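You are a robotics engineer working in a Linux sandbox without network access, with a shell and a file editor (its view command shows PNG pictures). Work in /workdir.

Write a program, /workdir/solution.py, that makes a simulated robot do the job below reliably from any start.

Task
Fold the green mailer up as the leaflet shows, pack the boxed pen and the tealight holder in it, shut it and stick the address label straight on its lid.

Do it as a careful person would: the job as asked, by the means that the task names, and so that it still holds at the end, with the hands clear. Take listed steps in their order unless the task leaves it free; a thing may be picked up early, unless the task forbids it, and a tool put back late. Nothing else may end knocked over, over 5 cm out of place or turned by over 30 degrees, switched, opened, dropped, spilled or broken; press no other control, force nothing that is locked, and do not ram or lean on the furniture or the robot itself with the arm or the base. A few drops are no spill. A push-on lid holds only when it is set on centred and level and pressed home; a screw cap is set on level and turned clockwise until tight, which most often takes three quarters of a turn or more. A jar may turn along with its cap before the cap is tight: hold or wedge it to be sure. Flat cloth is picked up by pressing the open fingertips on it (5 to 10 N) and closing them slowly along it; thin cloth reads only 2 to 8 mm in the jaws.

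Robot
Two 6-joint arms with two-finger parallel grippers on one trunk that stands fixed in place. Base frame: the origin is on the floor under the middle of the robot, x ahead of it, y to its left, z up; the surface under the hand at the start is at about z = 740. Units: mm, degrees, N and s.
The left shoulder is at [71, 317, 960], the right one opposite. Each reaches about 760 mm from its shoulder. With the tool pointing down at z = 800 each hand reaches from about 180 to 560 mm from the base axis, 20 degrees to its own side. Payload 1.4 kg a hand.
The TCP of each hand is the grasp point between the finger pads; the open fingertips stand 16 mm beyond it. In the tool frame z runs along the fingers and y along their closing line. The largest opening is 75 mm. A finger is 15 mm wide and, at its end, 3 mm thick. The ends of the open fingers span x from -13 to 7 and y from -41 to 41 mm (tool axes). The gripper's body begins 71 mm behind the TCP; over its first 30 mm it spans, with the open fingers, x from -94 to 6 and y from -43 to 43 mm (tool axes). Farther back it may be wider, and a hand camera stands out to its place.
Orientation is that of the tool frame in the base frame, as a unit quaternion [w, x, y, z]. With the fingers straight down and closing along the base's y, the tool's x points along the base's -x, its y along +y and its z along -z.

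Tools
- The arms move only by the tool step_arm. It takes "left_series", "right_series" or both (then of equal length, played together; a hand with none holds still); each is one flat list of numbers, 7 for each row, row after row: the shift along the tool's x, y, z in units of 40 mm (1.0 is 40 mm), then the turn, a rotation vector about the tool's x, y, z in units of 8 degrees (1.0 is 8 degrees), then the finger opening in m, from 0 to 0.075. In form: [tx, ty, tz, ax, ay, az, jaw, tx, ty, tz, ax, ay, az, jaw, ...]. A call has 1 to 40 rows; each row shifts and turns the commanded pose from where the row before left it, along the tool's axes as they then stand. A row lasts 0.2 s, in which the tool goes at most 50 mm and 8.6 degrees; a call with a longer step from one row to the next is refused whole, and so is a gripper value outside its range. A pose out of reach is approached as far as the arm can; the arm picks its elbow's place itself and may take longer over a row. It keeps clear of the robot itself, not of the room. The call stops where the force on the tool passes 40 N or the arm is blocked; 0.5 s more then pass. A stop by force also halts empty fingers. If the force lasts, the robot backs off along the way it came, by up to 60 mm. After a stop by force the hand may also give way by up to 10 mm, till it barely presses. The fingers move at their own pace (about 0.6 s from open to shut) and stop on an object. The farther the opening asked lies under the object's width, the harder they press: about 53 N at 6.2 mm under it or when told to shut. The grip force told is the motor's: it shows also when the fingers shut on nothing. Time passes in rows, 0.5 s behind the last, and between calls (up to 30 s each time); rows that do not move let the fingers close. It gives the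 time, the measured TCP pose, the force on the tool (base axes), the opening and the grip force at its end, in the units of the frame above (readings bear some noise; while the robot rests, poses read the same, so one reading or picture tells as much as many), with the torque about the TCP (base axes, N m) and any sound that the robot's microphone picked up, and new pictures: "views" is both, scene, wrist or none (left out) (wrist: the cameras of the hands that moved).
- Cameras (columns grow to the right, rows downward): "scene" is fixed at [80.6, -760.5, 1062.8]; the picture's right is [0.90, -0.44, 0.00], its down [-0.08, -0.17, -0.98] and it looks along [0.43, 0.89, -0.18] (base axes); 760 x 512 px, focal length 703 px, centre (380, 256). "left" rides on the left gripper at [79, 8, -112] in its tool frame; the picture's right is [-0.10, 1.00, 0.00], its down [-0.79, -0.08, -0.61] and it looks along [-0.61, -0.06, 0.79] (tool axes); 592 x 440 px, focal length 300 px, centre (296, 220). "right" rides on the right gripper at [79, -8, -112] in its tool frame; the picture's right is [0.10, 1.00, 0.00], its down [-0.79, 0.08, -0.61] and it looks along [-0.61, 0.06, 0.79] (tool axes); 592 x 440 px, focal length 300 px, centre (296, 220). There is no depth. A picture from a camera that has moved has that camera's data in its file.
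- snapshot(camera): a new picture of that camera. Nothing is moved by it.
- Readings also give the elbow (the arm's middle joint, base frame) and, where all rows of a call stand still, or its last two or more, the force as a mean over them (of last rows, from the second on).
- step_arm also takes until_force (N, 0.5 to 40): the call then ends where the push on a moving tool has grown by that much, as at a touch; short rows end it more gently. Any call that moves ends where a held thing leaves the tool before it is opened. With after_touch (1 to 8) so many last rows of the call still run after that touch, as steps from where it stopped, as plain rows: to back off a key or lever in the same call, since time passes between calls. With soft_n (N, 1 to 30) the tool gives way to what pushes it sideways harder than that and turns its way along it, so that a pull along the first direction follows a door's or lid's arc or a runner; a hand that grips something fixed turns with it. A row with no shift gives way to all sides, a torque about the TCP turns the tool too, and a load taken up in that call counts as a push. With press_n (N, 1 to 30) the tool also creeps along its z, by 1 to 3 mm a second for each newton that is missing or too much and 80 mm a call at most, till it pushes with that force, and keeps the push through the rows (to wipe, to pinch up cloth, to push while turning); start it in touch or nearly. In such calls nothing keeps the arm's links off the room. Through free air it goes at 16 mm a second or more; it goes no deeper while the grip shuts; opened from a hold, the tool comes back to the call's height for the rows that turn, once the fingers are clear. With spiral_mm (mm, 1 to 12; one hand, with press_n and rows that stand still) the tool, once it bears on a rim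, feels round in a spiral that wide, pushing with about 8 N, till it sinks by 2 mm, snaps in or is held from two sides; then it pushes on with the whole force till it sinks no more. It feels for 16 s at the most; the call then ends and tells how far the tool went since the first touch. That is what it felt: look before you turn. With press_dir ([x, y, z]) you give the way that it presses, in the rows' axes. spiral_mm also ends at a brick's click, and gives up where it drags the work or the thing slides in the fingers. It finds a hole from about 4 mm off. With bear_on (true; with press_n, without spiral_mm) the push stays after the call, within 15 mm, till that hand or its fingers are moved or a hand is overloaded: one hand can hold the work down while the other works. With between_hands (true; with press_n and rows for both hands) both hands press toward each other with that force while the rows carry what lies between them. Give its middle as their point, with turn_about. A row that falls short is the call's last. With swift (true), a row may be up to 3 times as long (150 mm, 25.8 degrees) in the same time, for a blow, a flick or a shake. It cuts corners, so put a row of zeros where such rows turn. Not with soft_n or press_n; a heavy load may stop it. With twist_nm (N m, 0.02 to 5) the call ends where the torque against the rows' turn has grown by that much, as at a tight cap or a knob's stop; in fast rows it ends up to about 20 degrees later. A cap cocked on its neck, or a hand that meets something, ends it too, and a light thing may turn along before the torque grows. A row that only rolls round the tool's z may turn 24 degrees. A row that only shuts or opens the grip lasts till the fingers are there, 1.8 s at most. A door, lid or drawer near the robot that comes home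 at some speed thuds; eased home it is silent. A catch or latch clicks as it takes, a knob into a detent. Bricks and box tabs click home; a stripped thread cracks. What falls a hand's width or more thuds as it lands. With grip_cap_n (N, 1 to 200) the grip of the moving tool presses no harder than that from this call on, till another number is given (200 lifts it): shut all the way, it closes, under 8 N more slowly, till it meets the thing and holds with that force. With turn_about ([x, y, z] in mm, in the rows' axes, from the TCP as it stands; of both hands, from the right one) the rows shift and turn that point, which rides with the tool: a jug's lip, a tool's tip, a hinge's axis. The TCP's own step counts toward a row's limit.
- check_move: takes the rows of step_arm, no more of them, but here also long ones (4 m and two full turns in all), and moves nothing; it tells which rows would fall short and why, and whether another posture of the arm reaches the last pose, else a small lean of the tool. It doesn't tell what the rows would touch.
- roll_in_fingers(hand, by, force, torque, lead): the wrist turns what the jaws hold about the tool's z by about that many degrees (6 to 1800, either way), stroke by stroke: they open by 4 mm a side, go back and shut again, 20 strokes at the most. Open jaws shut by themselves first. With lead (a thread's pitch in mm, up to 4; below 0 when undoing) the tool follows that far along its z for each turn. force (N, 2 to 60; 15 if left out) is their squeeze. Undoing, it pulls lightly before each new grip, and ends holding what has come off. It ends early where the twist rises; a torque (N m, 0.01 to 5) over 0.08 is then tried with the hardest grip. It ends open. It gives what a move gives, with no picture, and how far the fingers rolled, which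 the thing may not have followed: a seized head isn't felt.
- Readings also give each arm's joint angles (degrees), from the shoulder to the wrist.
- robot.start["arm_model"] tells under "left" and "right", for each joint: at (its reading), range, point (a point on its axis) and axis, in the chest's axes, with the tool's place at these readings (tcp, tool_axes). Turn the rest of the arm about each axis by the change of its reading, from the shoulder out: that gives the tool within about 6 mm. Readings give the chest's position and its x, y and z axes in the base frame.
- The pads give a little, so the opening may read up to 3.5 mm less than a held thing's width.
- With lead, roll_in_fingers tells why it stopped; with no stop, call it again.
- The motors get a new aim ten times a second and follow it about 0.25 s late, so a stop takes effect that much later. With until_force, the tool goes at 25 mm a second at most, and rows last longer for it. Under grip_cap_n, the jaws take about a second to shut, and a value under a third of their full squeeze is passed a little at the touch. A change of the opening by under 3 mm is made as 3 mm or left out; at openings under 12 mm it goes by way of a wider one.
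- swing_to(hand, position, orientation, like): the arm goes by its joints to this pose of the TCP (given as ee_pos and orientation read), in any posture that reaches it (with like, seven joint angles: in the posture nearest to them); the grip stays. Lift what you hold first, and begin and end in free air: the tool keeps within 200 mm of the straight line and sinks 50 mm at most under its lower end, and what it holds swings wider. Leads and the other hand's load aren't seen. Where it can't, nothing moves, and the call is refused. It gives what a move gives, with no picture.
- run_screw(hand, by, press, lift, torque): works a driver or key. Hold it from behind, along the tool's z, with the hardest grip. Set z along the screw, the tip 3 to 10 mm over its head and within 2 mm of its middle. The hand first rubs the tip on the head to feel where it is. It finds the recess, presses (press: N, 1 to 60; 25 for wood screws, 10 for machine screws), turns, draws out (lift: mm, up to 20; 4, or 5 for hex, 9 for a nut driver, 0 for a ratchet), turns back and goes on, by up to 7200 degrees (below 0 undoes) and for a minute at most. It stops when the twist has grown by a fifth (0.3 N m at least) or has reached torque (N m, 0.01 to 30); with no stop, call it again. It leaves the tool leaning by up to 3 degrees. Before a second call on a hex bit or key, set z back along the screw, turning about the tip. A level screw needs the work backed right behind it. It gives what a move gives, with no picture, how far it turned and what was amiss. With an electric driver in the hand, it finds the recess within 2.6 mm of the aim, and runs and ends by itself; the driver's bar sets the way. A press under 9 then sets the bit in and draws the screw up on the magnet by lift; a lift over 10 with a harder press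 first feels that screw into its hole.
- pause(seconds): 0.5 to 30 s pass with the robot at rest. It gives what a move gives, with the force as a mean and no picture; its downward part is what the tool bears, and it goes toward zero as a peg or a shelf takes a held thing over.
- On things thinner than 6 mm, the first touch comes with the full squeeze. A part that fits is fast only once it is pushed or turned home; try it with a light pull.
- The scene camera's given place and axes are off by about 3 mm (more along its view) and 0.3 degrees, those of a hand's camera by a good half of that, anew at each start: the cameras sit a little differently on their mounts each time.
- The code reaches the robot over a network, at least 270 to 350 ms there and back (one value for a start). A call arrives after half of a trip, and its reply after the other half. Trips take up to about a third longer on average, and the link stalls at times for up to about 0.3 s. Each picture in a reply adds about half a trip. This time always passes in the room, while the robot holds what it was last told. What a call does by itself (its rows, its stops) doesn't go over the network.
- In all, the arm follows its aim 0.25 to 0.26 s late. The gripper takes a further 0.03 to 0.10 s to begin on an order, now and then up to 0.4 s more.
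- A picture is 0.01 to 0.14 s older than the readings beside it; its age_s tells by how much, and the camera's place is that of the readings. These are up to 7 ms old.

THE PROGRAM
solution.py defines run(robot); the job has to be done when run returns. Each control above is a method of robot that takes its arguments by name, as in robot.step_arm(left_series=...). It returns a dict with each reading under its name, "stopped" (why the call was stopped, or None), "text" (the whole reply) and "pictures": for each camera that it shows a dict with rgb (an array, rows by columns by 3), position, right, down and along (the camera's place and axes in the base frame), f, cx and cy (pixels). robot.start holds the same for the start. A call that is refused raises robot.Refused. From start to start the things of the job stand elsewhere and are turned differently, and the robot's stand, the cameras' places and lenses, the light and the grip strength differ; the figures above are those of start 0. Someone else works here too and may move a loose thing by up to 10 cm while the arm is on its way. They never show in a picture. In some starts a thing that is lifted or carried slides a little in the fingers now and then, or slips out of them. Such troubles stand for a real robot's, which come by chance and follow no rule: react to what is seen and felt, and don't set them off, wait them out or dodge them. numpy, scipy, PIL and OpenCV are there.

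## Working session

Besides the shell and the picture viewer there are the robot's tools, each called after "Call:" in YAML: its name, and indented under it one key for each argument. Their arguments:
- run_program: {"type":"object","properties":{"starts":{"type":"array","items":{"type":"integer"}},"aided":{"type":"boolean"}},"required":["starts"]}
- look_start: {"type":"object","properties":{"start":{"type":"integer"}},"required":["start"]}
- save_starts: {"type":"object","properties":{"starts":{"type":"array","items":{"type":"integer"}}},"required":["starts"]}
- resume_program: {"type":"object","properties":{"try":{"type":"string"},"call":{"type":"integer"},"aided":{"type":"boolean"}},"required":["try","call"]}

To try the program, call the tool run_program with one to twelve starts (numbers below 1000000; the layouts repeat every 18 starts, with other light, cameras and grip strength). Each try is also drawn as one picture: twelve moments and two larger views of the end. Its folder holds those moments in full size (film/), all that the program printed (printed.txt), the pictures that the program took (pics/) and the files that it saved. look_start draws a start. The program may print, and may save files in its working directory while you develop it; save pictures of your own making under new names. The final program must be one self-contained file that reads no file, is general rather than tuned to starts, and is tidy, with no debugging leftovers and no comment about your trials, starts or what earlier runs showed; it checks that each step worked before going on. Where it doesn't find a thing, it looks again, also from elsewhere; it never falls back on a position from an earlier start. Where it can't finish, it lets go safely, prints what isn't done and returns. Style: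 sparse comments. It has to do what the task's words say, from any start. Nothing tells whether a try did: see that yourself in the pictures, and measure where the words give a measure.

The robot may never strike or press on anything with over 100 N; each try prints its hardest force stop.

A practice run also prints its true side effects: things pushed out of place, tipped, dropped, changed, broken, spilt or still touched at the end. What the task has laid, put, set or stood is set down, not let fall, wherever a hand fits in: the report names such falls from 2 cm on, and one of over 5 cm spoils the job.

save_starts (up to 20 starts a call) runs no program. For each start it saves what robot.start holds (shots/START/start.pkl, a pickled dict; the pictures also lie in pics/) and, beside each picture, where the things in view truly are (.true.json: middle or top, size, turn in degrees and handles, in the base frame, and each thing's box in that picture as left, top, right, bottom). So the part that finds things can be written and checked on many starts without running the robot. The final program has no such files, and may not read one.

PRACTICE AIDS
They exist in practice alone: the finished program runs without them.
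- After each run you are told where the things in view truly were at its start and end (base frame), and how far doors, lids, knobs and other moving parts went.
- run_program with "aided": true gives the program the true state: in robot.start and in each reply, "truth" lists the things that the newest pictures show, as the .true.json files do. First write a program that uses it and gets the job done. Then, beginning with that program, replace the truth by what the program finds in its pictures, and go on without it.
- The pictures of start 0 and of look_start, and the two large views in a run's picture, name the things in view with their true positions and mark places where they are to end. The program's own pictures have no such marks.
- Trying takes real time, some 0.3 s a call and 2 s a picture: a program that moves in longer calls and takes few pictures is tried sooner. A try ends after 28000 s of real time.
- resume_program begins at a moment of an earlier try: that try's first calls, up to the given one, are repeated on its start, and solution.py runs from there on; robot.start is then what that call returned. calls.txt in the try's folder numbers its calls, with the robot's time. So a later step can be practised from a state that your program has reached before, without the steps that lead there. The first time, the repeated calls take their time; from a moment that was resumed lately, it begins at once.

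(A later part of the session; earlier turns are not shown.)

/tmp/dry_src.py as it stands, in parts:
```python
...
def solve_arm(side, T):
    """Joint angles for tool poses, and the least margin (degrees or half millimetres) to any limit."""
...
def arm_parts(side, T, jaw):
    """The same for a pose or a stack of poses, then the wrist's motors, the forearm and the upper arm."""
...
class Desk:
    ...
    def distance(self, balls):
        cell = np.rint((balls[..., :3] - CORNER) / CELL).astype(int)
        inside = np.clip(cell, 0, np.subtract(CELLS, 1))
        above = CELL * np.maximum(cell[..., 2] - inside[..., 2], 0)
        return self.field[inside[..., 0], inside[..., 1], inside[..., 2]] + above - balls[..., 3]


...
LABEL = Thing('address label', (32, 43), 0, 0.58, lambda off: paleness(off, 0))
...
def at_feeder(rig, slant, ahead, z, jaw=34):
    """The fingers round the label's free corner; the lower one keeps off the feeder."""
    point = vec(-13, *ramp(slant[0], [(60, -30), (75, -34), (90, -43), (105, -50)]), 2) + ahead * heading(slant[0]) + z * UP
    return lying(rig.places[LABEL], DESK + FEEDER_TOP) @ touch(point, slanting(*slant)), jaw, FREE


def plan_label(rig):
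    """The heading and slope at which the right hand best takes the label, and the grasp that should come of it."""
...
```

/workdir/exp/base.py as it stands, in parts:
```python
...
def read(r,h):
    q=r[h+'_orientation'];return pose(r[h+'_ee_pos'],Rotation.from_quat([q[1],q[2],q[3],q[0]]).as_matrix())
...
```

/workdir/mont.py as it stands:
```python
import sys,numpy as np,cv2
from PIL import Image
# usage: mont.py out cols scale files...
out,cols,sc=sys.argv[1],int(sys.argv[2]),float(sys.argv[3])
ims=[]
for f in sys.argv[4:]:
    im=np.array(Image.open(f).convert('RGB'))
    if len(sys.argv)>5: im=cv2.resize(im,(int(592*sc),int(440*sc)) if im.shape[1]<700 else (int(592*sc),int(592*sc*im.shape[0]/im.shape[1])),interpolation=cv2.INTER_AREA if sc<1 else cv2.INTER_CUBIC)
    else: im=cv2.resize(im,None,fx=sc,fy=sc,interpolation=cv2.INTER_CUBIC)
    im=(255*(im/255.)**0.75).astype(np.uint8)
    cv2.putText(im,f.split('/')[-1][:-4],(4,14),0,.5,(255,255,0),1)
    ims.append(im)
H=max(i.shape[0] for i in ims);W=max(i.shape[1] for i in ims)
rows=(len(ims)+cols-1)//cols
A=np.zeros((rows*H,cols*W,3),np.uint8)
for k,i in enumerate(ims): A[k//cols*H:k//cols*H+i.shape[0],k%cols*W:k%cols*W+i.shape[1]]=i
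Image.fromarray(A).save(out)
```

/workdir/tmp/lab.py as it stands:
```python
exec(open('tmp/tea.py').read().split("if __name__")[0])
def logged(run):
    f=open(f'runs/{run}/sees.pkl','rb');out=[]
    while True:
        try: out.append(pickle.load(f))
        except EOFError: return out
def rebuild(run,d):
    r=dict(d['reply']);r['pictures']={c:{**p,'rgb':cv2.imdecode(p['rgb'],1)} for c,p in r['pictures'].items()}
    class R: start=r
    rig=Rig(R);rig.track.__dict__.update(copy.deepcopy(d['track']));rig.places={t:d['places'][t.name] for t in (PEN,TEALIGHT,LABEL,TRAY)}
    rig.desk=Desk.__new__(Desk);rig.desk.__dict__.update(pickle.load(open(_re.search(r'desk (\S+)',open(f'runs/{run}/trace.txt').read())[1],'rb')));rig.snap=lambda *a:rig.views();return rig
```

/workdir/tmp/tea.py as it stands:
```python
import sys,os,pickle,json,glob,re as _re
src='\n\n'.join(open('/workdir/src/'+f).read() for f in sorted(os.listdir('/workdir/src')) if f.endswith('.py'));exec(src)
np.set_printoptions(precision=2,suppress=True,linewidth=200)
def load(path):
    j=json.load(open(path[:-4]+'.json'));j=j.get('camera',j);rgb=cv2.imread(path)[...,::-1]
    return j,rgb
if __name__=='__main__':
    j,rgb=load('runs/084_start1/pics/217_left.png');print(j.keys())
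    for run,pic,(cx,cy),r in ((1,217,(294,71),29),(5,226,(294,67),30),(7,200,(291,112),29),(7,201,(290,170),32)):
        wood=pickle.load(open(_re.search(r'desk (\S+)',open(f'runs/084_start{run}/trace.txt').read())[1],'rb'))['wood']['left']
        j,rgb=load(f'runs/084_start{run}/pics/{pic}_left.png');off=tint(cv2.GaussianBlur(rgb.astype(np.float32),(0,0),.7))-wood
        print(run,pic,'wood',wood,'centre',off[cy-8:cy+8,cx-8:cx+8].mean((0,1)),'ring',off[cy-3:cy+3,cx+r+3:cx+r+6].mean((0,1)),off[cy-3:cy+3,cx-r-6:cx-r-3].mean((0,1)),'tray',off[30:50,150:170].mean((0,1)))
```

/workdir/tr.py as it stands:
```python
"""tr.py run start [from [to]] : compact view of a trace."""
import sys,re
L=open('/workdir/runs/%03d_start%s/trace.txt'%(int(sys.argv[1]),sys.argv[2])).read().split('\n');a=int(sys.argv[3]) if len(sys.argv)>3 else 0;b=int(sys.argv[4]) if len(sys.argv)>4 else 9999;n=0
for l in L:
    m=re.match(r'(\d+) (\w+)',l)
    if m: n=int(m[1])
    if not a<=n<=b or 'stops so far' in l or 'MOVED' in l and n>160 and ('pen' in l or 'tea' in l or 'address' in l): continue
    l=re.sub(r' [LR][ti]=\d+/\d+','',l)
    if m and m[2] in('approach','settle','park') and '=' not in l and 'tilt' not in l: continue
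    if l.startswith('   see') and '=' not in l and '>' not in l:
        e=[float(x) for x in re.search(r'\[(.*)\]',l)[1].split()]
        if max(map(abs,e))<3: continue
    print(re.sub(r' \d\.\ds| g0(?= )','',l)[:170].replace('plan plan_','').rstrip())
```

Call:
run_program:
  starts: [2,4,5,6,11,13]
  aided: true

```text
start 2: the program ran to its end; ended at 584 s after 189 calls; force stops 0; side effects: none; picture: runs/085_start2/film.png
truly, at the start (base frame, mm): green mailer middle [485.0, 122.0, 741.0], turned -62.0 degrees; boxed pen middle [605.0, 439.0, 758.0], turned -80.0 degrees; green mailer inside top [489.0, 123.0, 743.0], turned -62.0 degrees; tealight holder middle [518.0, 407.0, 759.0], turned -82.0 degrees; address label middle [456.0, -284.0, 815.0], turned -97.0 degrees; green mailer front wall middle [403.0, 77.0, 741.0], turned to 0.0 degrees (shut 90.0, open 0.0); green mailer right front ear middle [462.0, -29.0, 741.0], turned to -0.0 degrees (shut 90.0, open 0.0); green mailer left front ear middle [347.0, 185.0, 741.0], turned to -0.0 degrees (shut 90.0, open 0.0); green mailer right outer wall middle [548.0, 4.0, 741.0], turned to -0.0 degrees (shut 90.0, open 0.0); green mailer right wall top middle [566.0, -29.0, 741.0], turned to 0.0 degrees (shut 90.0, open 0.0); green mailer left inner wall middle [387.0, 305.0, 741.0], turned to 0.0 degrees (shut 90.0, open 0.0); label feeder middle [496.0, -289.0, 777.0], turned -97.0 degrees; green mailer right inner wall middle [584.0, -62.0, 741.0], turned to 0.0 degrees (shut 90.0, open 0.0); green mailer left outer wall middle [422.0, 239.0, 741.0], turned to -0.0 degrees (shut 90.0, open 0.0); green mailer left wall top middle [404.0, 272.0, 741.0], turned to 0.0 degrees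 (shut 90.0, open 0.0); green mailer back wall middle [568.0, 166.0, 741.0], turned to -0.0 degrees (shut 90.0, open 0.0)
truly, at the end (base frame, mm): green mailer middle [402.0, 36.0, 741.0], turned -88.0 degrees; boxed pen middle [661.0, 450.0, 758.0], turned -62.0 degrees; green mailer inside top [406.0, 37.0, 743.0], turned -88.0 degrees; tealight holder middle [567.0, 385.0, 759.0], turned -65.0 degrees; address label middle [456.0, -284.0, 815.0], turned -97.0 degrees; order board middle [595.0, 420.0, 744.0], turned -65.0 degrees; label feeder middle [496.0, -289.0, 777.0], turned -97.0 degrees; green mailer right lid wing middle [466.0, -74.0, 868.0], turned to 0.1 degrees (shut 90.0, open 0.0); green mailer right wall top middle [406.0, -59.0, 811.0], turned to 80.5 degrees (shut 90.0, open 0.0); green mailer left lid wing middle [457.0, 151.0, 868.0], turned to 0.9 degrees (shut 90.0, open 0.0); green mailer right outer wall middle [406.0, -62.0, 776.0], turned to 89.7 degrees (shut 90.0, open 0.0); mailer leaflet middle [917.0, 149.0, 873.0], turned -105.0 degrees; green mailer left wall top middle [399.0, 132.0, 811.0], turned to 78.5 degrees (shut 90.0, open 0.0); green mailer left outer wall middle [398.0, 135.0, 776.0], turned to 89.7 degrees (shut 90.0, open 0.0); green mailer left inner wall middle [399.0, 128.0, 778.0], turned to 100.8 degrees (shut 90.0, open 0.0); green mailer tuck flap middle [462.0, 39.0, 956.0], turned to 0.0 degrees (shut 90.0, open 0.0)
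truly, parts that move: green mailer front wall turns from 90 (shut) to 0 (open) degrees: 0 at the start, 0 to 162.6 on the way, 90.3 at the end; green mailer right front ear turns from 90 (shut) to 0 (open) degrees: -0 at the start, -73.9 to 166 on the way, 89.5 at the end; green mailer left front ear turns from 90 (shut) to 0 (open) degrees: -0 at the start, -73.9 to 172 on the way, 89.5 at the end; green mailer right outer wall turns from 90 (shut) to 0 (open) degrees: -0 at the start, -2.2 to 90.4 on the way, 89.7 at the end; green mailer right wall top turns from 90 (shut) to 0 (open) degrees: 0 at the start, -0.8 to 99.1 on the way, 80.5 at the end; green mailer left inner wall turns from 90 (shut) to 0 (open) degrees: 0 at the start, 0 to 111 on the way, 100.8 at the end; green mailer right inner wall turns from 90 (shut) to 0 (open) degrees: 0 at the start, -0.7 to 105.6 on the way, 98.8 at the end; green mailer left outer wall turns from 90 (shut) to 0 (open) degrees: -0 at the start, -0 to 90.4 on the way, 89.7 at the end
ERROR in pack the pen @189 Failed('the boxed pen could not be picked up') pack_pen:2094 pack:1826 take:1819
calls 26 55 99 132 164

start 4: the program ran to its end; ended at 733 s after 244 calls; force stops 1, the hardest at 40 N; side effects: ml box flap is still touched; picture: runs/085_start4/film.png
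truly, at the start (base frame, mm): green mailer middle [321.0, 66.0, 741.0], turned -67.0 degrees; boxed pen middle [326.0, 496.0, 758.0], turned -36.0 degrees; green mailer inside top [325.0, 67.0, 743.0], turned -67.0 degrees; tealight holder middle [287.0, 413.0, 759.0], turned -38.0 degrees; address label middle [301.0, -356.0, 815.0], turned -84.0 degrees; green mailer front wall middle [235.0, 30.0, 741.0], turned to 0.0 degrees (shut 90.0, open 0.0); green mailer right front ear middle [283.0, -82.0, 741.0], turned to -0.0 degrees (shut 90.0, open 0.0); green mailer left back ear middle [360.0, 213.0, 741.0], turned to 0.0 degrees (shut 90.0, open 0.0); green mailer left lid wing middle [449.0, 241.0, 741.0], turned to 0.0 degrees (shut 90.0, open 0.0); green mailer right outer wall middle [373.0, -57.0, 741.0], turned to -0.0 degrees (shut 90.0, open 0.0); green mailer left inner wall middle [241.0, 258.0, 741.0], turned to 0.0 degrees (shut 90.0, open 0.0); green mailer left wall top middle [255.0, 223.0, 741.0], turned to 0.0 degrees (shut 90.0, open 0.0); green mailer right wall top middle [387.0, -92.0, 741.0], turned to 0.0 degrees (shut 90.0, open 0.0); green mailer left outer wall middle [270.0, 188.0, 741.0], turned to -0.0 degrees (shut 90.0, open 0.0); green mailer left front ear middle [190.0, 142.0, 741.0], turned to -0.0 degrees (shut 90.0, open 0.0); green mailer back wall middle [408.0, 102.0, 741.0], turned to -0.0 degrees (shut 90.0, open 0.0)
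truly, at the end (base frame, mm): green mailer middle [499.0, 110.0, 741.0], turned -80.0 degrees; boxed pen middle [535.0, 115.0, 752.0], turned -81.0 degrees; tealight holder middle [470.0, 103.0, 753.0], turned -131.0 degrees; address label middle [301.0, -356.0, 815.0], turned -84.0 degrees; green mailer tuck flap middle [447.0, 101.0, 877.0], turned to 67.0 degrees (shut 90.0, open 0.0); green mailer lid middle [516.0, 113.0, 850.0], turned to 46.3 degrees (shut 90.0, open 0.0); green mailer right lid wing middle [513.0, 25.0, 832.0], turned to 92.3 degrees (shut 90.0, open 0.0); green mailer left lid wing middle [485.0, 190.0, 832.0], turned to 103.0 degrees (shut 90.0, open 0.0); green mailer right wall top middle [515.0, 16.0, 811.0], turned to 80.4 degrees (shut 90.0, open 0.0); green mailer front wall middle [440.0, 100.0, 776.0], turned to 89.5 degrees (shut 90.0, open 0.0); green mailer left wall top middle [482.0, 204.0, 811.0], turned to 81.5 degrees (shut 90.0, open 0.0); green mailer right inner wall middle [514.0, 20.0, 778.0], turned to 98.9 degrees (shut 90.0, open 0.0); green mailer back wall middle [557.0, 120.0, 776.0], turned to 90.1 degrees (shut 90.0, open 0.0); green mailer right outer wall middle [515.0, 13.0, 776.0], turned to 89.7 degrees (shut 90.0, open 0.0); green mailer left inner wall middle [483.0, 200.0, 778.0], turned to 97.8 degrees (shut 90.0, open 0.0); green mailer left front ear middle [450.0, 198.0, 775.0], turned to 89.5 degrees (shut 90.0, open 0.0)
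truly, parts that move: green mailer front wall turns from 90 (shut) to 0 (open) degrees: 0 at the start, -0.3 to 149 on the way, 89.5 at the end; green mailer right front ear turns from 90 (shut) to 0 (open) degrees: -0 at the start, -27.2 to 167 on the way, 89.5 at the end; green mailer left back ear turns from 90 (shut) to 0 (open) degrees: 0 at the start, -35 to 172 on the way, 89.5 at the end; green mailer left lid wing turns from 90 (shut) to 0 (open) degrees: 0 at the start, -27.1 to 172 on the way, 103 at the end; green mailer right outer wall turns from 90 (shut) to 0 (open) degrees: -0 at the start, -1.8 to 90.4 on the way, 89.7 at the end; green mailer left inner wall turns from 90 (shut) to 0 (open) degrees: 0 at the start, 0 to 103 on the way, 97.8 at the end; green mailer left wall top turns from 90 (shut) to 0 (open) degrees: 0 at the start, -0.4 to 99.4 on the way, 81.5 at the end; green mailer right wall top turns from 90 (shut) to 0 (open) degrees: 0 at the start, -0.7 to 98.9 on the way, 80.4 at the end
ERROR in shut the lid @244 Failed('the mailer does not keep its place') close_lid:1956 approach:1299
calls 25 67 107 142 174 199 212

start 5: the program ran to its end; ended at 259 s after 78 calls; force stops 0; side effects: ml box front is still touched; picture: runs/085_start5/film.png
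truly, at the start (base frame, mm): green mailer middle [394.0, 44.0, 741.0], turned -21.0 degrees; boxed pen middle [404.0, 397.0, 758.0], turned -145.0 degrees; green mailer inside top [396.0, 47.0, 743.0], turned -21.0 degrees; tealight holder middle [339.0, 462.0, 759.0], turned -147.0 degrees; address label middle [385.0, -324.0, 815.0], turned -63.0 degrees; green mailer left back ear middle [315.0, 174.0, 741.0], turned to 0.0 degrees (shut 90.0, open 0.0); green mailer left lid wing middle [356.0, 258.0, 741.0], turned to 0.0 degrees (shut 90.0, open 0.0); green mailer left front ear middle [248.0, 2.0, 741.0], turned to -0.0 degrees (shut 90.0, open 0.0); green mailer front wall middle [360.0, -43.0, 741.0], turned to 0.0 degrees (shut 90.0, open 0.0); green mailer back wall middle [428.0, 131.0, 741.0], turned to -0.0 degrees (shut 90.0, open 0.0); green mailer left outer wall middle [270.0, 92.0, 741.0], turned to -0.0 degrees (shut 90.0, open 0.0); green mailer lid middle [461.0, 216.0, 741.0], turned to -0.0 degrees (shut 90.0, open 0.0); green mailer left wall top middle [235.0, 106.0, 741.0], turned to -0.0 degrees (shut 90.0, open 0.0); green mailer left inner wall middle [200.0, 119.0, 741.0], turned to 0.0 degrees (shut 90.0, open 0.0); green mailer tuck flap middle [493.0, 299.0, 741.0], turned to -0.0 degrees (shut 90.0, open 0.0); green mailer right front ear middle [474.0, -86.0, 741.0], turned to -0.0 degrees (shut 90.0, open 0.0)
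truly, at the end (base frame, mm): green mailer middle [454.0, 139.0, 741.0], turned -131.0 degrees; boxed pen middle [404.0, 397.0, 758.0], turned -145.0 degrees; green mailer inside top [457.0, 137.0, 743.0], turned -131.0 degrees; tealight holder middle [339.0, 462.0, 759.0], turned -147.0 degrees; address label middle [385.0, -324.0, 815.0], turned -63.0 degrees; green mailer left front ear middle [463.0, 290.0, 749.0], turned to 16.2 degrees (shut 90.0, open 0.0); green mailer right front ear middle [305.0, 108.0, 742.0], turned to 1.2 degrees (shut 90.0, open 0.0); green mailer front wall middle [383.0, 200.0, 741.0], turned to 0.0 degrees (shut 90.0, open 0.0); green mailer left outer wall middle [541.0, 240.0, 742.0], turned to -0.0 degrees (shut 90.0, open 0.0); green mailer left wall top middle [566.0, 268.0, 742.0], turned to 0.3 degrees (shut 90.0, open 0.0); green mailer right outer wall middle [367.0, 39.0, 742.0], turned to 0.1 degrees (shut 90.0, open 0.0); green mailer left inner wall middle [590.0, 296.0, 742.0], turned to 0.3 degrees (shut 90.0, open 0.0); green mailer right wall top middle [342.0, 10.0, 742.0], turned to 1.0 degrees (shut 90.0, open 0.0); green mailer left back ear middle [588.0, 183.0, 772.0], turned to -1.1 degrees (shut 90.0, open 0.0); green mailer right inner wall middle [317.0, -18.0, 743.0], turned to 1.0 degrees (shut 90.0, open 0.0); green mailer right back ear middle [431.0, -2.0, 771.0], turned to -8.2 degrees (shut 90.0, open 0.0)
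truly, parts that move: green mailer left back ear turns from 90 (shut) to 0 (open) degrees: 0 at the start, -1.2 to 0.3 on the way, -1.1 at the end; green mailer left lid wing turns from 90 (shut) to 0 (open) degrees: 0 at the start, 0 to 0.3 on the way, 0.3 at the end; green mailer left front ear turns from 90 (shut) to 0 (open) degrees: -0 at the start, -0 to 41.3 on the way, 16.2 at the end; green mailer front wall turns from 90 (shut) to 0 (open) degrees: 0 at the start, 0 to 0.6 on the way, 0 at the end; green mailer back wall turns from 90 (shut) to 0 (open) degrees: -0 at the start, -0.1 to 141.4 on the way, 67.3 at the end; green mailer left outer wall turns from 90 (shut) to 0 (open) degrees: -0 at the start, -0 to 0.1 on the way, -0 at the end; green mailer lid turns from 90 (shut) to 0 (open) degrees: -0 at the start, -0.4 to 3 on the way, 1 at the end; green mailer left wall top turns from 90 (shut) to 0 (open) degrees: -0 at the start, -0 to 0.3 on the way, 0.3 at the end
ERROR in raise the front wall @78 Failed('the left arm does not reach there') raise_front:1503 take_ear:1448 approach:1295 travel:1107 travel:1058
calls 24 71

start 6: the program ran to its end; ended at 307 s after 88 calls; force stops 0; side effects: ml label feed is still touched; picture: runs/085_start6/film.png
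truly, at the start (base frame, mm): green mailer middle [393.0, -124.0, 741.0], turned -71.0 degrees; boxed pen middle [396.0, 350.0, 758.0], turned 18.0 degrees; green mailer inside top [397.0, -123.0, 743.0], turned -71.0 degrees; tealight holder middle [439.0, 269.0, 759.0], turned 16.0 degrees; address label middle [424.0, -467.0, 815.0], turned -68.0 degrees; green mailer left inner wall middle [327.0, 73.0, 741.0], turned to 0.0 degrees (shut 90.0, open 0.0); green mailer left wall top middle [339.0, 38.0, 741.0], turned to 0.0 degrees (shut 90.0, open 0.0); green mailer left outer wall middle [351.0, 2.0, 741.0], turned to -0.0 degrees (shut 90.0, open 0.0); green mailer front wall middle [305.0, -154.0, 741.0], turned to 0.0 degrees (shut 90.0, open 0.0); green mailer left back ear middle [442.0, 20.0, 741.0], turned to 0.0 degrees (shut 90.0, open 0.0); green mailer left front ear middle [267.0, -38.0, 741.0], turned to -0.0 degrees (shut 90.0, open 0.0); green mailer right front ear middle [345.0, -268.0, 741.0], turned to -0.0 degrees (shut 90.0, open 0.0); order board middle [409.0, 302.0, 744.0], turned 16.0 degrees; green mailer right outer wall middle [436.0, -250.0, 741.0], turned to -0.0 degrees (shut 90.0, open 0.0); green mailer left lid wing middle [533.0, 42.0, 741.0], turned to 0.0 degrees (shut 90.0, open 0.0); green mailer back wall middle [482.0, -94.0, 741.0], turned to -0.0 degrees (shut 90.0, open 0.0)
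truly, at the end (base frame, mm): green mailer middle [375.0, -91.0, 741.0], turned -110.0 degrees; boxed pen middle [396.0, 350.0, 758.0], turned 18.0 degrees; green mailer inside top [378.0, -92.0, 743.0], turned -110.0 degrees; tealight holder middle [439.0, 269.0, 759.0], turned 16.0 degrees; address label middle [424.0, -467.0, 815.0], turned -68.0 degrees; green mailer right lid wing middle [452.0, -240.0, 850.0], turned to 0.1 degrees (shut 90.0, open 0.0); green mailer right back ear middle [404.0, -231.0, 770.0], turned to -0.8 degrees (shut 90.0, open 0.0); green mailer right outer wall middle [329.0, -216.0, 742.0], turned to 0.0 degrees (shut 90.0, open 0.0); green mailer right wall top middle [315.0, -251.0, 742.0], turned to 0.9 degrees (shut 90.0, open 0.0); green mailer lid middle [491.0, -134.0, 850.0], turned to -0.1 degrees (shut 90.0, open 0.0); green mailer back wall middle [447.0, -118.0, 771.0], turned to 58.9 degrees (shut 90.0, open 0.0); green mailer right inner wall middle [303.0, -286.0, 742.0], turned to -0.2 degrees (shut 90.0, open 0.0); green mailer right front ear middle [273.0, -183.0, 774.0], turned to -5.0 degrees (shut 90.0, open 0.0); green mailer tuck flap middle [534.0, -150.0, 925.0], turned to -0.0 degrees (shut 90.0, open 0.0); label feeder middle [461.0, -452.0, 777.0], turned -68.0 degrees; green mailer front wall middle [317.0, -70.0, 776.0], turned to 86.5 degrees (shut 90.0, open 0.0)
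truly, parts that move: green mailer left inner wall turns from 90 (shut) to 0 (open) degrees: 0 at the start, 0 to 1.9 on the way, 0.7 at the end; green mailer left wall top turns from 90 (shut) to 0 (open) degrees: 0 at the start, 0 to 2.8 on the way, 0.4 at the end; green mailer left outer wall turns from 90 (shut) to 0 (open) degrees: -0 at the start, -0 to 5.6 on the way, -0 at the end; green mailer front wall turns from 90 (shut) to 0 (open) degrees: 0 at the start, 0 to 149.5 on the way, 86.5 at the end; green mailer left back ear turns from 90 (shut) to 0 (open) degrees: 0 at the start, -33.4 to 40.2 on the way, -6.3 at the end; green mailer left front ear turns from 90 (shut) to 0 (open) degrees: -0 at the start, -27.9 to 2.3 on the way, -11.9 at the end; green mailer right front ear turns from 90 (shut) to 0 (open) degrees: -0 at the start, -28.4 to 41 on the way, -5 at the end; green mailer right outer wall turns from 90 (shut) to 0 (open) degrees: -0 at the start, -0 to 0.7 on the way, 0 at the end
ERROR in fold the first side wall @88 Failed('stopped in row 7 (right hand): the arm was blocked; the commanded pose is now the measured one') first_side:1664 move:1116 play:972
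calls 27 52 85

start 11: the program ran to its end; ended at 695 s after 225 calls; force stops 0; side effects: ml box flap is still touched; picture: runs/085_start11/film.png
truly, at the start (base frame, mm): green mailer middle [393.0, -164.0, 741.0], turned -57.0 degrees; boxed pen middle [536.0, 209.0, 758.0], turned -145.0 degrees; green mailer inside top [396.0, -162.0, 743.0], turned -57.0 degrees; tealight holder middle [470.0, 273.0, 759.0], turned -147.0 degrees; address label middle [280.0, -463.0, 815.0], turned -92.0 degrees; green mailer left inner wall middle [280.0, 11.0, 741.0], turned to 0.0 degrees (shut 90.0, open 0.0); green mailer left wall top middle [300.0, -21.0, 741.0], turned to 0.0 degrees (shut 90.0, open 0.0); green mailer left back ear middle [405.0, -13.0, 741.0], turned to 0.0 degrees (shut 90.0, open 0.0); green mailer left outer wall middle [321.0, -53.0, 741.0], turned to -0.0 degrees (shut 90.0, open 0.0); green mailer left front ear middle [250.0, -112.0, 741.0], turned to -0.0 degrees (shut 90.0, open 0.0); green mailer front wall middle [314.0, -215.0, 741.0], turned to 0.0 degrees (shut 90.0, open 0.0); green mailer left lid wing middle [488.0, 31.0, 741.0], turned to 0.0 degrees (shut 90.0, open 0.0); order board middle [508.0, 251.0, 744.0], turned -147.0 degrees; green mailer right front ear middle [381.0, -316.0, 741.0], turned to -0.0 degrees (shut 90.0, open 0.0); green mailer back wall middle [472.0, -114.0, 741.0], turned to -0.0 degrees (shut 90.0, open 0.0); green mailer right outer wall middle [465.0, -276.0, 741.0], turned to -0.0 degrees (shut 90.0, open 0.0)
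truly, at the end (base frame, mm): green mailer middle [381.0, -2.0, 741.0], turned -91.0 degrees; boxed pen middle [415.0, -8.0, 752.0], turned 87.0 degrees; green mailer inside top [385.0, -2.0, 743.0], turned -91.0 degrees; tealight holder middle [361.0, -3.0, 753.0], turned -108.0 degrees; address label middle [280.0, -463.0, 815.0], turned -92.0 degrees; green mailer tuck flap middle [323.0, -1.0, 867.0], turned to 69.2 degrees (shut 90.0, open 0.0); green mailer right lid wing middle [376.0, -88.0, 827.0], turned to 92.0 degrees (shut 90.0, open 0.0); green mailer lid middle [394.0, -3.0, 847.0], turned to 50.3 degrees (shut 90.0, open 0.0); green mailer right wall top middle [379.0, -97.0, 811.0], turned to 80.8 degrees (shut 90.0, open 0.0); green mailer front wall middle [321.0, -1.0, 776.0], turned to 89.4 degrees (shut 90.0, open 0.0); green mailer right front ear middle [346.0, -97.0, 775.0], turned to 89.5 degrees (shut 90.0, open 0.0); green mailer right inner wall middle [379.0, -94.0, 778.0], turned to 98.5 degrees (shut 90.0, open 0.0); green mailer right outer wall middle [379.0, -101.0, 776.0], turned to 89.7 degrees (shut 90.0, open 0.0); green mailer left lid wing middle [380.0, 79.0, 827.0], turned to 103.1 degrees (shut 90.0, open 0.0); green mailer back wall middle [439.0, -3.0, 776.0], turned to 90.9 degrees (shut 90.0, open 0.0); green mailer left wall top middle [383.0, 93.0, 811.0], turned to 81.3 degrees (shut 90.0, open 0.0)
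truly, parts that move: green mailer left inner wall turns from 90 (shut) to 0 (open) degrees: 0 at the start, -0.1 to 110.9 on the way, 98.1 at the end; green mailer left wall top turns from 90 (shut) to 0 (open) degrees: 0 at the start, -0.2 to 99.4 on the way, 81.3 at the end; green mailer left back ear turns from 90 (shut) to 0 (open) degrees: 0 at the start, -34.6 to 170.3 on the way, 89.5 at the end; green mailer left outer wall turns from 90 (shut) to 0 (open) degrees: -0 at the start, -0.3 to 90.4 on the way, 89.7 at the end; green mailer left front ear turns from 90 (shut) to 0 (open) degrees: -0 at the start, -29.1 to 171.5 on the way, 89.5 at the end; green mailer front wall turns from 90 (shut) to 0 (open) degrees: 0 at the start, 0 to 149.8 on the way, 89.4 at the end; green mailer left lid wing turns from 90 (shut) to 0 (open) degrees: 0 at the start, 0 to 172 on the way, 103.1 at the end; green mailer right front ear turns from 90 (shut) to 0 (open) degrees: -0 at the start, -29.7 to 172 on the way, 89.5 at the end
ERROR in shut the lid @225 Failed('the tuck flap did not go in') close_lid:1955
calls 27 60 90 123 157 182 196

start 13: the program ran to its end; ended at 840 s after 277 calls; force stops 1, the hardest at 40 N; side effects: none; picture: runs/085_start13/film.png
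truly, at the start (base frame, mm): green mailer middle [320.0, -145.0, 741.0], turned -64.0 degrees; boxed pen middle [499.0, 196.0, 758.0], turned -114.0 degrees; green mailer inside top [324.0, -144.0, 743.0], turned -64.0 degrees; tealight holder middle [409.0, 217.0, 759.0], turned -116.0 degrees; address label middle [266.0, -524.0, 815.0], turned -70.0 degrees; green mailer right front ear middle [290.0, -295.0, 741.0], turned to -0.0 degrees (shut 90.0, open 0.0); green mailer right outer wall middle [378.0, -265.0, 741.0], turned to -0.0 degrees (shut 90.0, open 0.0); green mailer left back ear middle [350.0, 4.0, 741.0], turned to 0.0 degrees (shut 90.0, open 0.0); green mailer front wall middle [236.0, -186.0, 741.0], turned to 0.0 degrees (shut 90.0, open 0.0); green mailer right wall top middle [395.0, -299.0, 741.0], turned to 0.0 degrees (shut 90.0, open 0.0); green mailer left inner wall middle [229.0, 42.0, 741.0], turned to 0.0 degrees (shut 90.0, open 0.0); green mailer left wall top middle [245.0, 8.0, 741.0], turned to 0.0 degrees (shut 90.0, open 0.0); green mailer left lid wing middle [438.0, 37.0, 741.0], turned to 0.0 degrees (shut 90.0, open 0.0); green mailer left outer wall middle [262.0, -26.0, 741.0], turned to -0.0 degrees (shut 90.0, open 0.0); green mailer right inner wall middle [411.0, -333.0, 741.0], turned to 0.0 degrees (shut 90.0, open 0.0); green mailer right back ear middle [456.0, -214.0, 741.0], turned to 0.0 degrees (shut 90.0, open 0.0)
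truly, at the end (base frame, mm): address label middle [266.0, -524.0, 815.0], turned -70.0 degrees; label feeder middle [304.0, -510.0, 777.0], turned -70.0 degrees; order board middle [453.0, 245.0, 744.0], turned -127.0 degrees; green mailer left wall top middle [313.0, 64.0, 811.0], turned to 80.7 degrees (shut 90.0, open 0.0); green mailer left outer wall middle [310.0, 66.0, 776.0], turned to 89.7 degrees (shut 90.0, open 0.0); green mailer left lid wing middle [321.0, 61.0, 782.0], turned to 92.0 degrees (shut 90.0, open 0.0); green mailer left inner wall middle [316.0, 63.0, 778.0], turned to 98.6 degrees (shut 90.0, open 0.0); green mailer back wall middle [424.0, 71.0, 776.0], turned to 91.0 degrees (shut 90.0, open 0.0); green mailer lid middle [397.0, 20.0, 808.0], turned to 91.3 degrees (shut 90.0, open 0.0); green mailer front wall middle [369.0, -33.0, 776.0], turned to 89.3 degrees (shut 90.0, open 0.0); green mailer right wall top middle [481.0, -25.0, 811.0], turned to 83.3 degrees (shut 90.0, open 0.0); green mailer right inner wall middle [477.0, -23.0, 777.0], turned to 96.1 degrees (shut 90.0, open 0.0)
truly, parts that move: green mailer right front ear turns from 90 (shut) to 0 (open) degrees: -0 at the start, -39.4 to 172 on the way, 89.5 at the end; green mailer right outer wall turns from 90 (shut) to 0 (open) degrees: -0 at the start, -0 to 90.4 on the way, 89.6 at the end; green mailer left back ear turns from 90 (shut) to 0 (open) degrees: 0 at the start, -35.9 to 168.8 on the way, 89.5 at the end; green mailer front wall turns from 90 (shut) to 0 (open) degrees: 0 at the start, 0 to 152.5 on the way, 89.3 at the end; green mailer right wall top turns from 90 (shut) to 0 (open) degrees: 0 at the start, 0 to 99.3 on the way, 83.3 at the end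; green mailer left inner wall turns from 90 (shut) to 0 (open) degrees: 0 at the start, -0.1 to 110.9 on the way, 98.6 at the end; green mailer left wall top turns from 90 (shut) to 0 (open) degrees: 0 at the start, -0.3 to 99.4 on the way, 80.7 at the end; green mailer left lid wing turns from 90 (shut) to 0 (open) degrees: 0 at the start, -3 to 172 on the way, 92 at the end
ERROR in stick on the label @277 Failed('stopped in row 6 (right hand): the force on the tool passed its limit at 40 N (the readings are from after the stop); the commanded pose is now the measured one') stick_label:2064 take_label:2043 move:995 play:972
calls 26 62 98 133 169 194 211 249 271
```

```bash
cd /workdir
echo == 2; grep MOVED runs/085_start2/trace.txt; python3 tr.py 85 2 164 172 | cut -c1-130; echo == 4; python3 tr.py 85 4 212 | cut -c1-130 | grep -v "hem:"; echo == 11; python3 tr.py 85 11 211 | cut -c1-130; echo == 13;  python3 tr.py 85 13 271 | cut -c1-150; grep MOVED runs/085_start13/trace.txt
```

```text
== 2
  MOVED 54 boxed pen 30,-3,0
  MOVED 54 tealight holder 44,-26,0
  MOVED 55 order board 36,-15,0
  MOVED 69 boxed pen 4,5,0
  MOVED 69 tealight holder 5,4,0
  MOVED 100 order board 3,3,0
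164 let_go:1004 L e -3,0,-1 F 1,0,-2 g30 dM -5,1,0
== fold the second side wall done: call 164 t 512
   plan relocate:1705 left 5.8 407,47,-88
   plan relocate:1705 left 5.8 407,47,-88
   see approach:1296 err [ 5.1  0.1 -0.4]
167 take_side:1580 R e 1,-2,-3 F 0,0,2 g35 dM -5,0,0
168 take_side:1581 R e 2,-2,-4 F 2,-1,0 g9 dM -5,-2,0
   see take_side:1582 err [ 5.3  2.3 -0. ]
169 carry:1478 R e 2,-2,-3 F 0,0,4 g9 dM -35,25,6
   see carry:1480 err [5.2 3.2 0.4]
170 let_go:1004 R e 2,-1,-3 F -4,3,0 g30 dM -5,-3,0
   see relocate:1712 err [ 5.9  0.6 -0.1]
172 take:1801 L e -1,-1,-1 F 1,-3,0 g68 dM -6,-1,0
== 4
212 pack:1843 L e 0,1,3 F 0,0,-2 g68 dM -3,0,0  pen(-1,36,12 y0 t0) tea(-2,-24,13 y-53 t0)
   see pack:1844 err [3.4 0.  0. ]
== pack the tealight holder done: call 212 t 632
   plan relocate:1705 left 4.8 383,83,-83
   plan relocate:1705 left 2.0 383,83,-83
   plan relocate:1705 right 7.8 393,33,-82
   plan relocate:1705 right 5.6 360,34,-80
   see approach:1296 err [3.5 3.6 0.2] R>4,-1,0
215 close_lid:1924 R e -2,2,-1 F 0,3,0 g30 dM -3,-4,0
216 close_lid:1925 R e 0,4,-1 F 1,-5,0 g2 dM 2,-4,0
222 close_lid:1930 R e 0,0,-1 F -2,-8,-1 g28 dM -2,-4,2
   see close_lid:1932 err [ 3.8  1.9 -0.1] R>-1,-7,0
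228 close_lid:1935 R e -1,1,0 F -1,-3,0 g29 dM -3,-4,1 Rw=92
   see close_lid:1936 err [3.6 1.2 0.1]
229 close_lid:1937 L e -1,-1,-1 F -1,3,2 g6 dM 1,-3,3 back=91 lid=46
   see close_lid:1938 err [2.3 1.4 0.4] R>0,-12,0
231 close_lid:1941 R e 0,1,-1 F -2,3,2 g75 dM -2,-1,0
232 close_lid:1945 R e 2,-2,-15 F 1,-2,6 g75 L e -1,-4,-6 F -2,-1,2 g7 dM -2,0,-1 lid=51 tuck=45
233 close_lid:1945 R e 5,4,-12 F 1,-7,3 g75 L e 0,-8,-7 F 3,5,0 g7 dM -3,-1,0 tuck=99
234 close_lid:1945 R e 9,9,-1 F 2,-9,0 g52 L e 1,-11,-6 F -2,8,7 g7 dM -2,-2,2 lid=50 tuck=130
235 close_lid:1945 R e 3,-3,1 F 0,0,1 g42 L e -2,-4,-4 F 2,-3,5 g6 dM -2,-1,2 tuck=117
236 close_lid:1946 L e 1,3,2 F 2,-1,-2 g28 dM 6,2,0 Lw=103 tuck=113
237 close_lid:1949 R e 2,-2,-6 F -3,3,2 g42 dM 6,2,0 lid=67 tuck=108
238 close_lid:1949 R e 1,1,1 F 0,-2,7 g41 dM 9,4,0 front=89 lid=71
239 close_lid:1950 R e -1,2,4 F -2,3,0 g63 dM 6,-3,-1 lid=49 tuck=71
   see close_lid:1951 err [ 3.4  2.1 -0.3] tuck=102/69 L>-3,-11,0 R>-2,-8,0
242 approach:1295 R e -2,-2,6 F 3,-5,2 dM 25,12,-3 lid=42 tuck=67
   see approach:1296 err [ 3.8 -0.1 -0.2] tuck=103/67 R>6,-30,0
243 approach:1295 R e 0,-1,3 F 2,-4,0 dM 29,10,-1 lid=45
   see approach:1296 err [5.1 0.3 0.3] tuck=102/67 R>5,-35,0
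   see approach:1296 err [ 4.8  1.6 -0.1] tuck=102/67 R>6,-37,0
ERROR in shut the lid @244 Failed('the mailer does not keep its place') close_lid:1956 approach:1299

== 11
211 hem:1910 R e 0,-2,-1 F -1,7,0 g8 dM -6,0,0 Rw=172
212 close_lid:1935 R e 0,-1,-2 F -2,-3,0 g28 dM -5,-1,1 Rw=92
   see close_lid:1936 err [ 5.  -0.7 -0.5]
213 close_lid:1937 L e 2,-2,-1 F 1,1,6 g7 dM -2,-1,2 back=91 lid=46
   see close_lid:1938 err [ 4.6 -0.8  0.2] R>0,-10,0
   see approach:1296 err [ 4.2 -1.2  0. ]
215 close_lid:1941 R e 0,-2,0 F -1,2,4 g75 dM -4,1,0
216 close_lid:1945 R e 0,-5,-13 F -1,0,6 g75 L e 1,-5,-6 F 1,-1,0 g7 dM -4,2,0 lid=51 tuck=43
217 close_lid:1945 R e 3,1,-12 F -1,-4,5 g75 L e 4,-11,-8 F 1,5,3 g8 dM -4,1,0 tuck=94
218 close_lid:1945 R e 7,8,-3 F 3,-8,-1 g52 L e 5,-12,-8 F -1,7,4 g7 dM -3,0,2 tuck=128
219 close_lid:1945 R e 3,-3,-1 F 0,0,1 g42 L e 3,-4,-5 F 1,-2,4 g7 dM -3,0,2 lid=50 tuck=117
220 close_lid:1946 L e 1,2,-1 F 2,-1,-2 g26 dM 6,5,1 Lw=103 tuck=110
221 close_lid:1949 R e -1,-1,-3 F -3,2,3 g42 dM 6,5,1 lid=65 tuck=106
222 close_lid:1949 R e 0,-1,0 F 1,-2,6 g41 dM 6,5,1 lid=72
223 close_lid:1950 R e -2,1,3 F -4,4,-1 g62 dM 2,0,-1 lid=50 tuck=70
   see close_lid:1951 err [ 4.2 -1.2 -0.2] L>-1,-9,0 R>0,-5,0
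ERROR in shut the lid @225 Failed('the tuck flap did not go in') close_lid:1955

== 13
== turn the box done: call 271 t 828
272 take_label:2033 R e 1,0,-1 F 0,1,-2 g34 dM -2,3,0  lab(140,-542,75 y-42 t0)
273 take_label:2041 R e 1,1,-1 F 0,1,4 g34 dM -2,3,0  lab(140,-542,75 y-42 t0)
  ! 277 stopped in row 6 (right hand): the force on the tool passed its limit at 40 N (the readings are from after the stop); the commande FL [-0.5, -
277 take_label:2043 R e 0,0,0 F 0,1,0 g34 dM -2,3,0  lab(140,-542,75 y-42 t0)
ERROR in stick on the label @277 Failed('stopped in row 6 (right hand): the force on the tool passed its limit at 40 N (the readings are from after th

  MOVED 60 boxed pen -7,19,0
  MOVED 60 tealight holder 0,36,0
  MOVED 60 order board -1,27,0
```

```bash
cd /workdir && echo == 5; python3 tr.py 85 5 47 | cut -c1-130 | grep -vE "take_ear|drag:13(2[0-5])" ; echo == 2;  python3 tr.py 85 2 49 55 | cut -c1-130;  python3 tr.py 85 2 173 | cut -c1-100 | head -8; echo == 13; python3 tr.py 85 13 57 61 | cut -c1-130; grep "277 stopped" runs/085_start13/trace.txt | cut -c130-; ls runs/085_start13/pics | tail -4
```

```text
== 5
   see approach:1296 err [-3.2  1.6 -0.2]
65 turn_wall:1464 R e -7,-20,-3 F 0,2,4 g2 dM 57,6,-23 back=53 Rbe=25
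66 turn_wall:1464 R e -3,-22,1 F 2,-1,10 g2 dM 21,19,-11 tilt 2 back=84 Rfe=2 Ro=2 Rbe=-4
67 turn_wall:1464 R e -9,-11,0 F 4,-1,15 g2 dM 15,30,2 back=141 Ro=0 Rbe=-34
68 raise_back:1489 R e -1,1,3 F 4,-2,7 g2 dM 23,3,-8 tilt 6 back=71 lid=3 Ro=3 Rbe=-21 Rw=4
   see raise_back:1490 err [-7.7 -2.2  0.1] R>10,6,-5
   wall:1424 left 4.3 453,113,-128
   wall:1428 left 13.9 360,27,-90
   wall:1424 right 48.3 513,133,-120
   wall:1428 right 194.9 373,-200,-110
69 carry:1478 R e 0,0,5 F 2,0,2 g2 dM -1,56,13 tilt 4 back=69 Ro=1 Rbe=-25 Rw=2
   see carry:1480 err [-10.1  -3.7   0.1] Lo=5/0 R>-6,4,-1
70 carry:1478 R e 2,-3,5 F 3,0,3 g2 dM 1,12,4 tilt 3
   see carry:1480 err [-10.9  -6.1   0.3] Lo=6/0 R>-3,4,0
71 let_go:1004 R e -5,-20,2 F -7,-4,-8 g30 dM 13,4,0 back=67 lid=1 Rbe=-8
   see raise_back:1494 err [-10.1  -4.6   0.5] R>-1,-5,1
== raise the back wall done: call 71 t 231
   wall:1424 left 2.4 450,111,-127
   wall:1428 left 13.8 360,27,-90
   wall:1424 right 3.5 500,67,-90
   wall:1428 right 148.3 373,67,-82
72 approach:1295 R e 0,0,-1 F 3,1,0 dM 8,29,-4 Ro=0
   see approach:1296 err [-10.   -4.6   0.2] L>32,13,0 R>22,22,0
   see approach:1296 err [-9.8 -3.2  0.2]
   see approach:1296 err [-9.6 -3.6  0.1]

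== 2
50 turn_wall:1464 L e 2,-24,-5 F 0,0,2 g2 dM 22,0,13 tilt 1 back=52 Lbe=26
51 turn_wall:1464 L e 0,-25,-5 F -1,-1,7 g2 dM -11,-13,0 tilt 2 Lo=1 back=84 Lbe=1
52 turn_wall:1464 L e 2,-18,-6 F -5,-2,17 g2 dM -16,-26,-7 back=141 Lbe=-34 Rbe=-6
53 raise_back:1489 L e -2,-1,-3 F -2,-4,2 g2 dM 17,-1,7 tilt 5 Lfe=1 back=71 Lbe=-21 Lw=4 Rbe=-1 lid=3
   see raise_back:1490 err [2.3 5.2 0.6] Lw=-5/4
   wall:1424 left 10.9 534,-20,-62
   wall:1428 left 21.8 413,153,-70
   wall:1424 right 9.5 447,114,-55
   wall:1428 right 159.7 387,80,-82
  MOVED 54 boxed pen 30,-3,0
  MOVED 54 tealight holder 44,-26,0
54 carry:1478 L e -8,-3,-2 F -3,-3,1 g2 dM -5,-99,-22 tilt 3 back=68 Lbe=-23
   see carry:1480 err [2.4 2.9 0.2] Lw=-5/3 L>8,12,0
  MOVED 55 order board 36,-15,0
55 let_go:1004 L e -1,-1,1 F -1,-8,1 g30 dM 0,-2,-1 Lbe=-8 Lw=1 lid=1
== raise the back wall done: call 55 t 210
   wall:1424 left 5.7 534,87,-82
   wall:1428 left 15.1 400,67,-82
   wall:1424 right 4.9 453,114,-65
   wall:1428 right 159.4 387,80,-82
173 take:1801 L e 0,0,-1 F 0,-3,1 g68 dM -6,-1,0
174 take:1808 L e -1,0,-2 F -2,7,0 g68 dM -6,-1,0
178 take:1811 L e -1,2,10 F 0,1,4 g68 dM -6,-1,0
179 take:1812 L e 0,8,14 F -1,1,2 dM -6,-1,0
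180 take:1817 L e -1,6,11 F 1,-3,2 g68 dM -6,-1,0
181 let_go:1004 L e 0,0,1 F 1,-1,0 g68 dM -6,-1,0
182 take:1801 L e 0,0,1 F 2,-6,-2 g68 dM -6,-1,0
183 take:1801 L e -1,2,2 F 4,-11,0 g68 dM -6,-1,0
== 13
57 turn_wall:1464 L e -2,-16,-4 F -2,-1,6 g2 dM -2,-18,-8 tilt 1 Lbe=3 back=88
58 turn_wall:1464 L e 6,-15,-6 F -9,1,16 g2 dM 0,-28,-7 Lbe=-35 Lw=-3 back=143
59 raise_back:1489 L e -3,1,-2 F 1,0,-3 g2 dM 10,-4,5 tilt 2 Lbe=-20 Lw=4 Lo=1 back=72 Lfe=1 lid=2
   see raise_back:1490 err [1.2 4.9 0.5] R>-23,-15,0
   wall:1424 left 125.8 480,-173,-80
   wall:1428 left 235.1 374,127,-72
   wall:1424 right 16.7 420,-20,-38
   wall:1428 right 57.3 346,-113,-90
  MOVED 60 boxed pen -7,19,0
  MOVED 60 tealight holder 0,36,0
  MOVED 60 order board -1,27,0
60 carry:1478 L e -1,-2,-1 F 0,0,1 g2 dM -6,175,21 tilt 2 Lbe=-25 Lw=1
   see carry:1480 err [-1.   1.   0.5] L>-2,7,0
61 carry:1478 L e -1,0,-1 F 0,-1,-2 g2 dM -9,3,-5 tilt 1 lid=1
 commande FL [-0.5, -0.5, 0.6] FR [0.9, 1.0, -0.1]
291_right.json
291_right.png
291_scene.json
291_scene.png
```

```bash
cd /workdir && rm -f /tmp/m.png && python3 mont.py /tmp/m.png 3 0.62 runs/085_start13/pics/291_right.png runs/085_start13/pics/291_scene.png runs/085_start13/film/11_*.png && grep -E "^27[3-7] " runs/085_start13/calls.txt; cat > /tmp/t.py <<'EOF'
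exec(open('tmp/lab.py').read())
d=logged('085_start13')[-1];rig=rebuild('085_start13',d);print(rig.places[LABEL],d['true'],rig.track.place);sl,g=plan_label(rig);print(sl,g)
for at in ((-30,35),(-27,0),(0,0)):
    T=at_feeder(rig,sl,*at)[0];print(solve_arm('right',T),[round(rig.desk.distance(p).min()) for p in arm_parts('right',T,34)])
EOF
python3 /tmp/t.py
```

```text
273 833.9 s step_arm
274 835.0 s step_arm
275 836.3 s step_arm
276 837.3 s step_arm
277 839.8 s step_arm
[ 266.  -527.5  -70. ] [396.31  16.15 -28.  ] [393.   13.  -22.5]
[105.  45.] [-17.83 -48.71  99.  ]
(array([-20.75,  -7.91, 154.77,   9.66, -39.56,  34.3 ]), np.float64(20.22581786009539)) [25, 32, 34, 70, 77, 67, 140, 144, 93, 150, 44]
(array([-21.53,   1.9 , 158.23,  -4.2 , -39.25,  35.22]), np.float64(16.771265664404467)) [0, 15, 27, 49, 41, 31, 115, 114, 65, 115, 44]
(array([-28.07,   4.34, 156.62,  -9.58, -36.34,  42.64]), np.float64(18.382526922318704)) [0, 16, 27, 55, 41, 31, 115, 110, 65, 109, 44]
```

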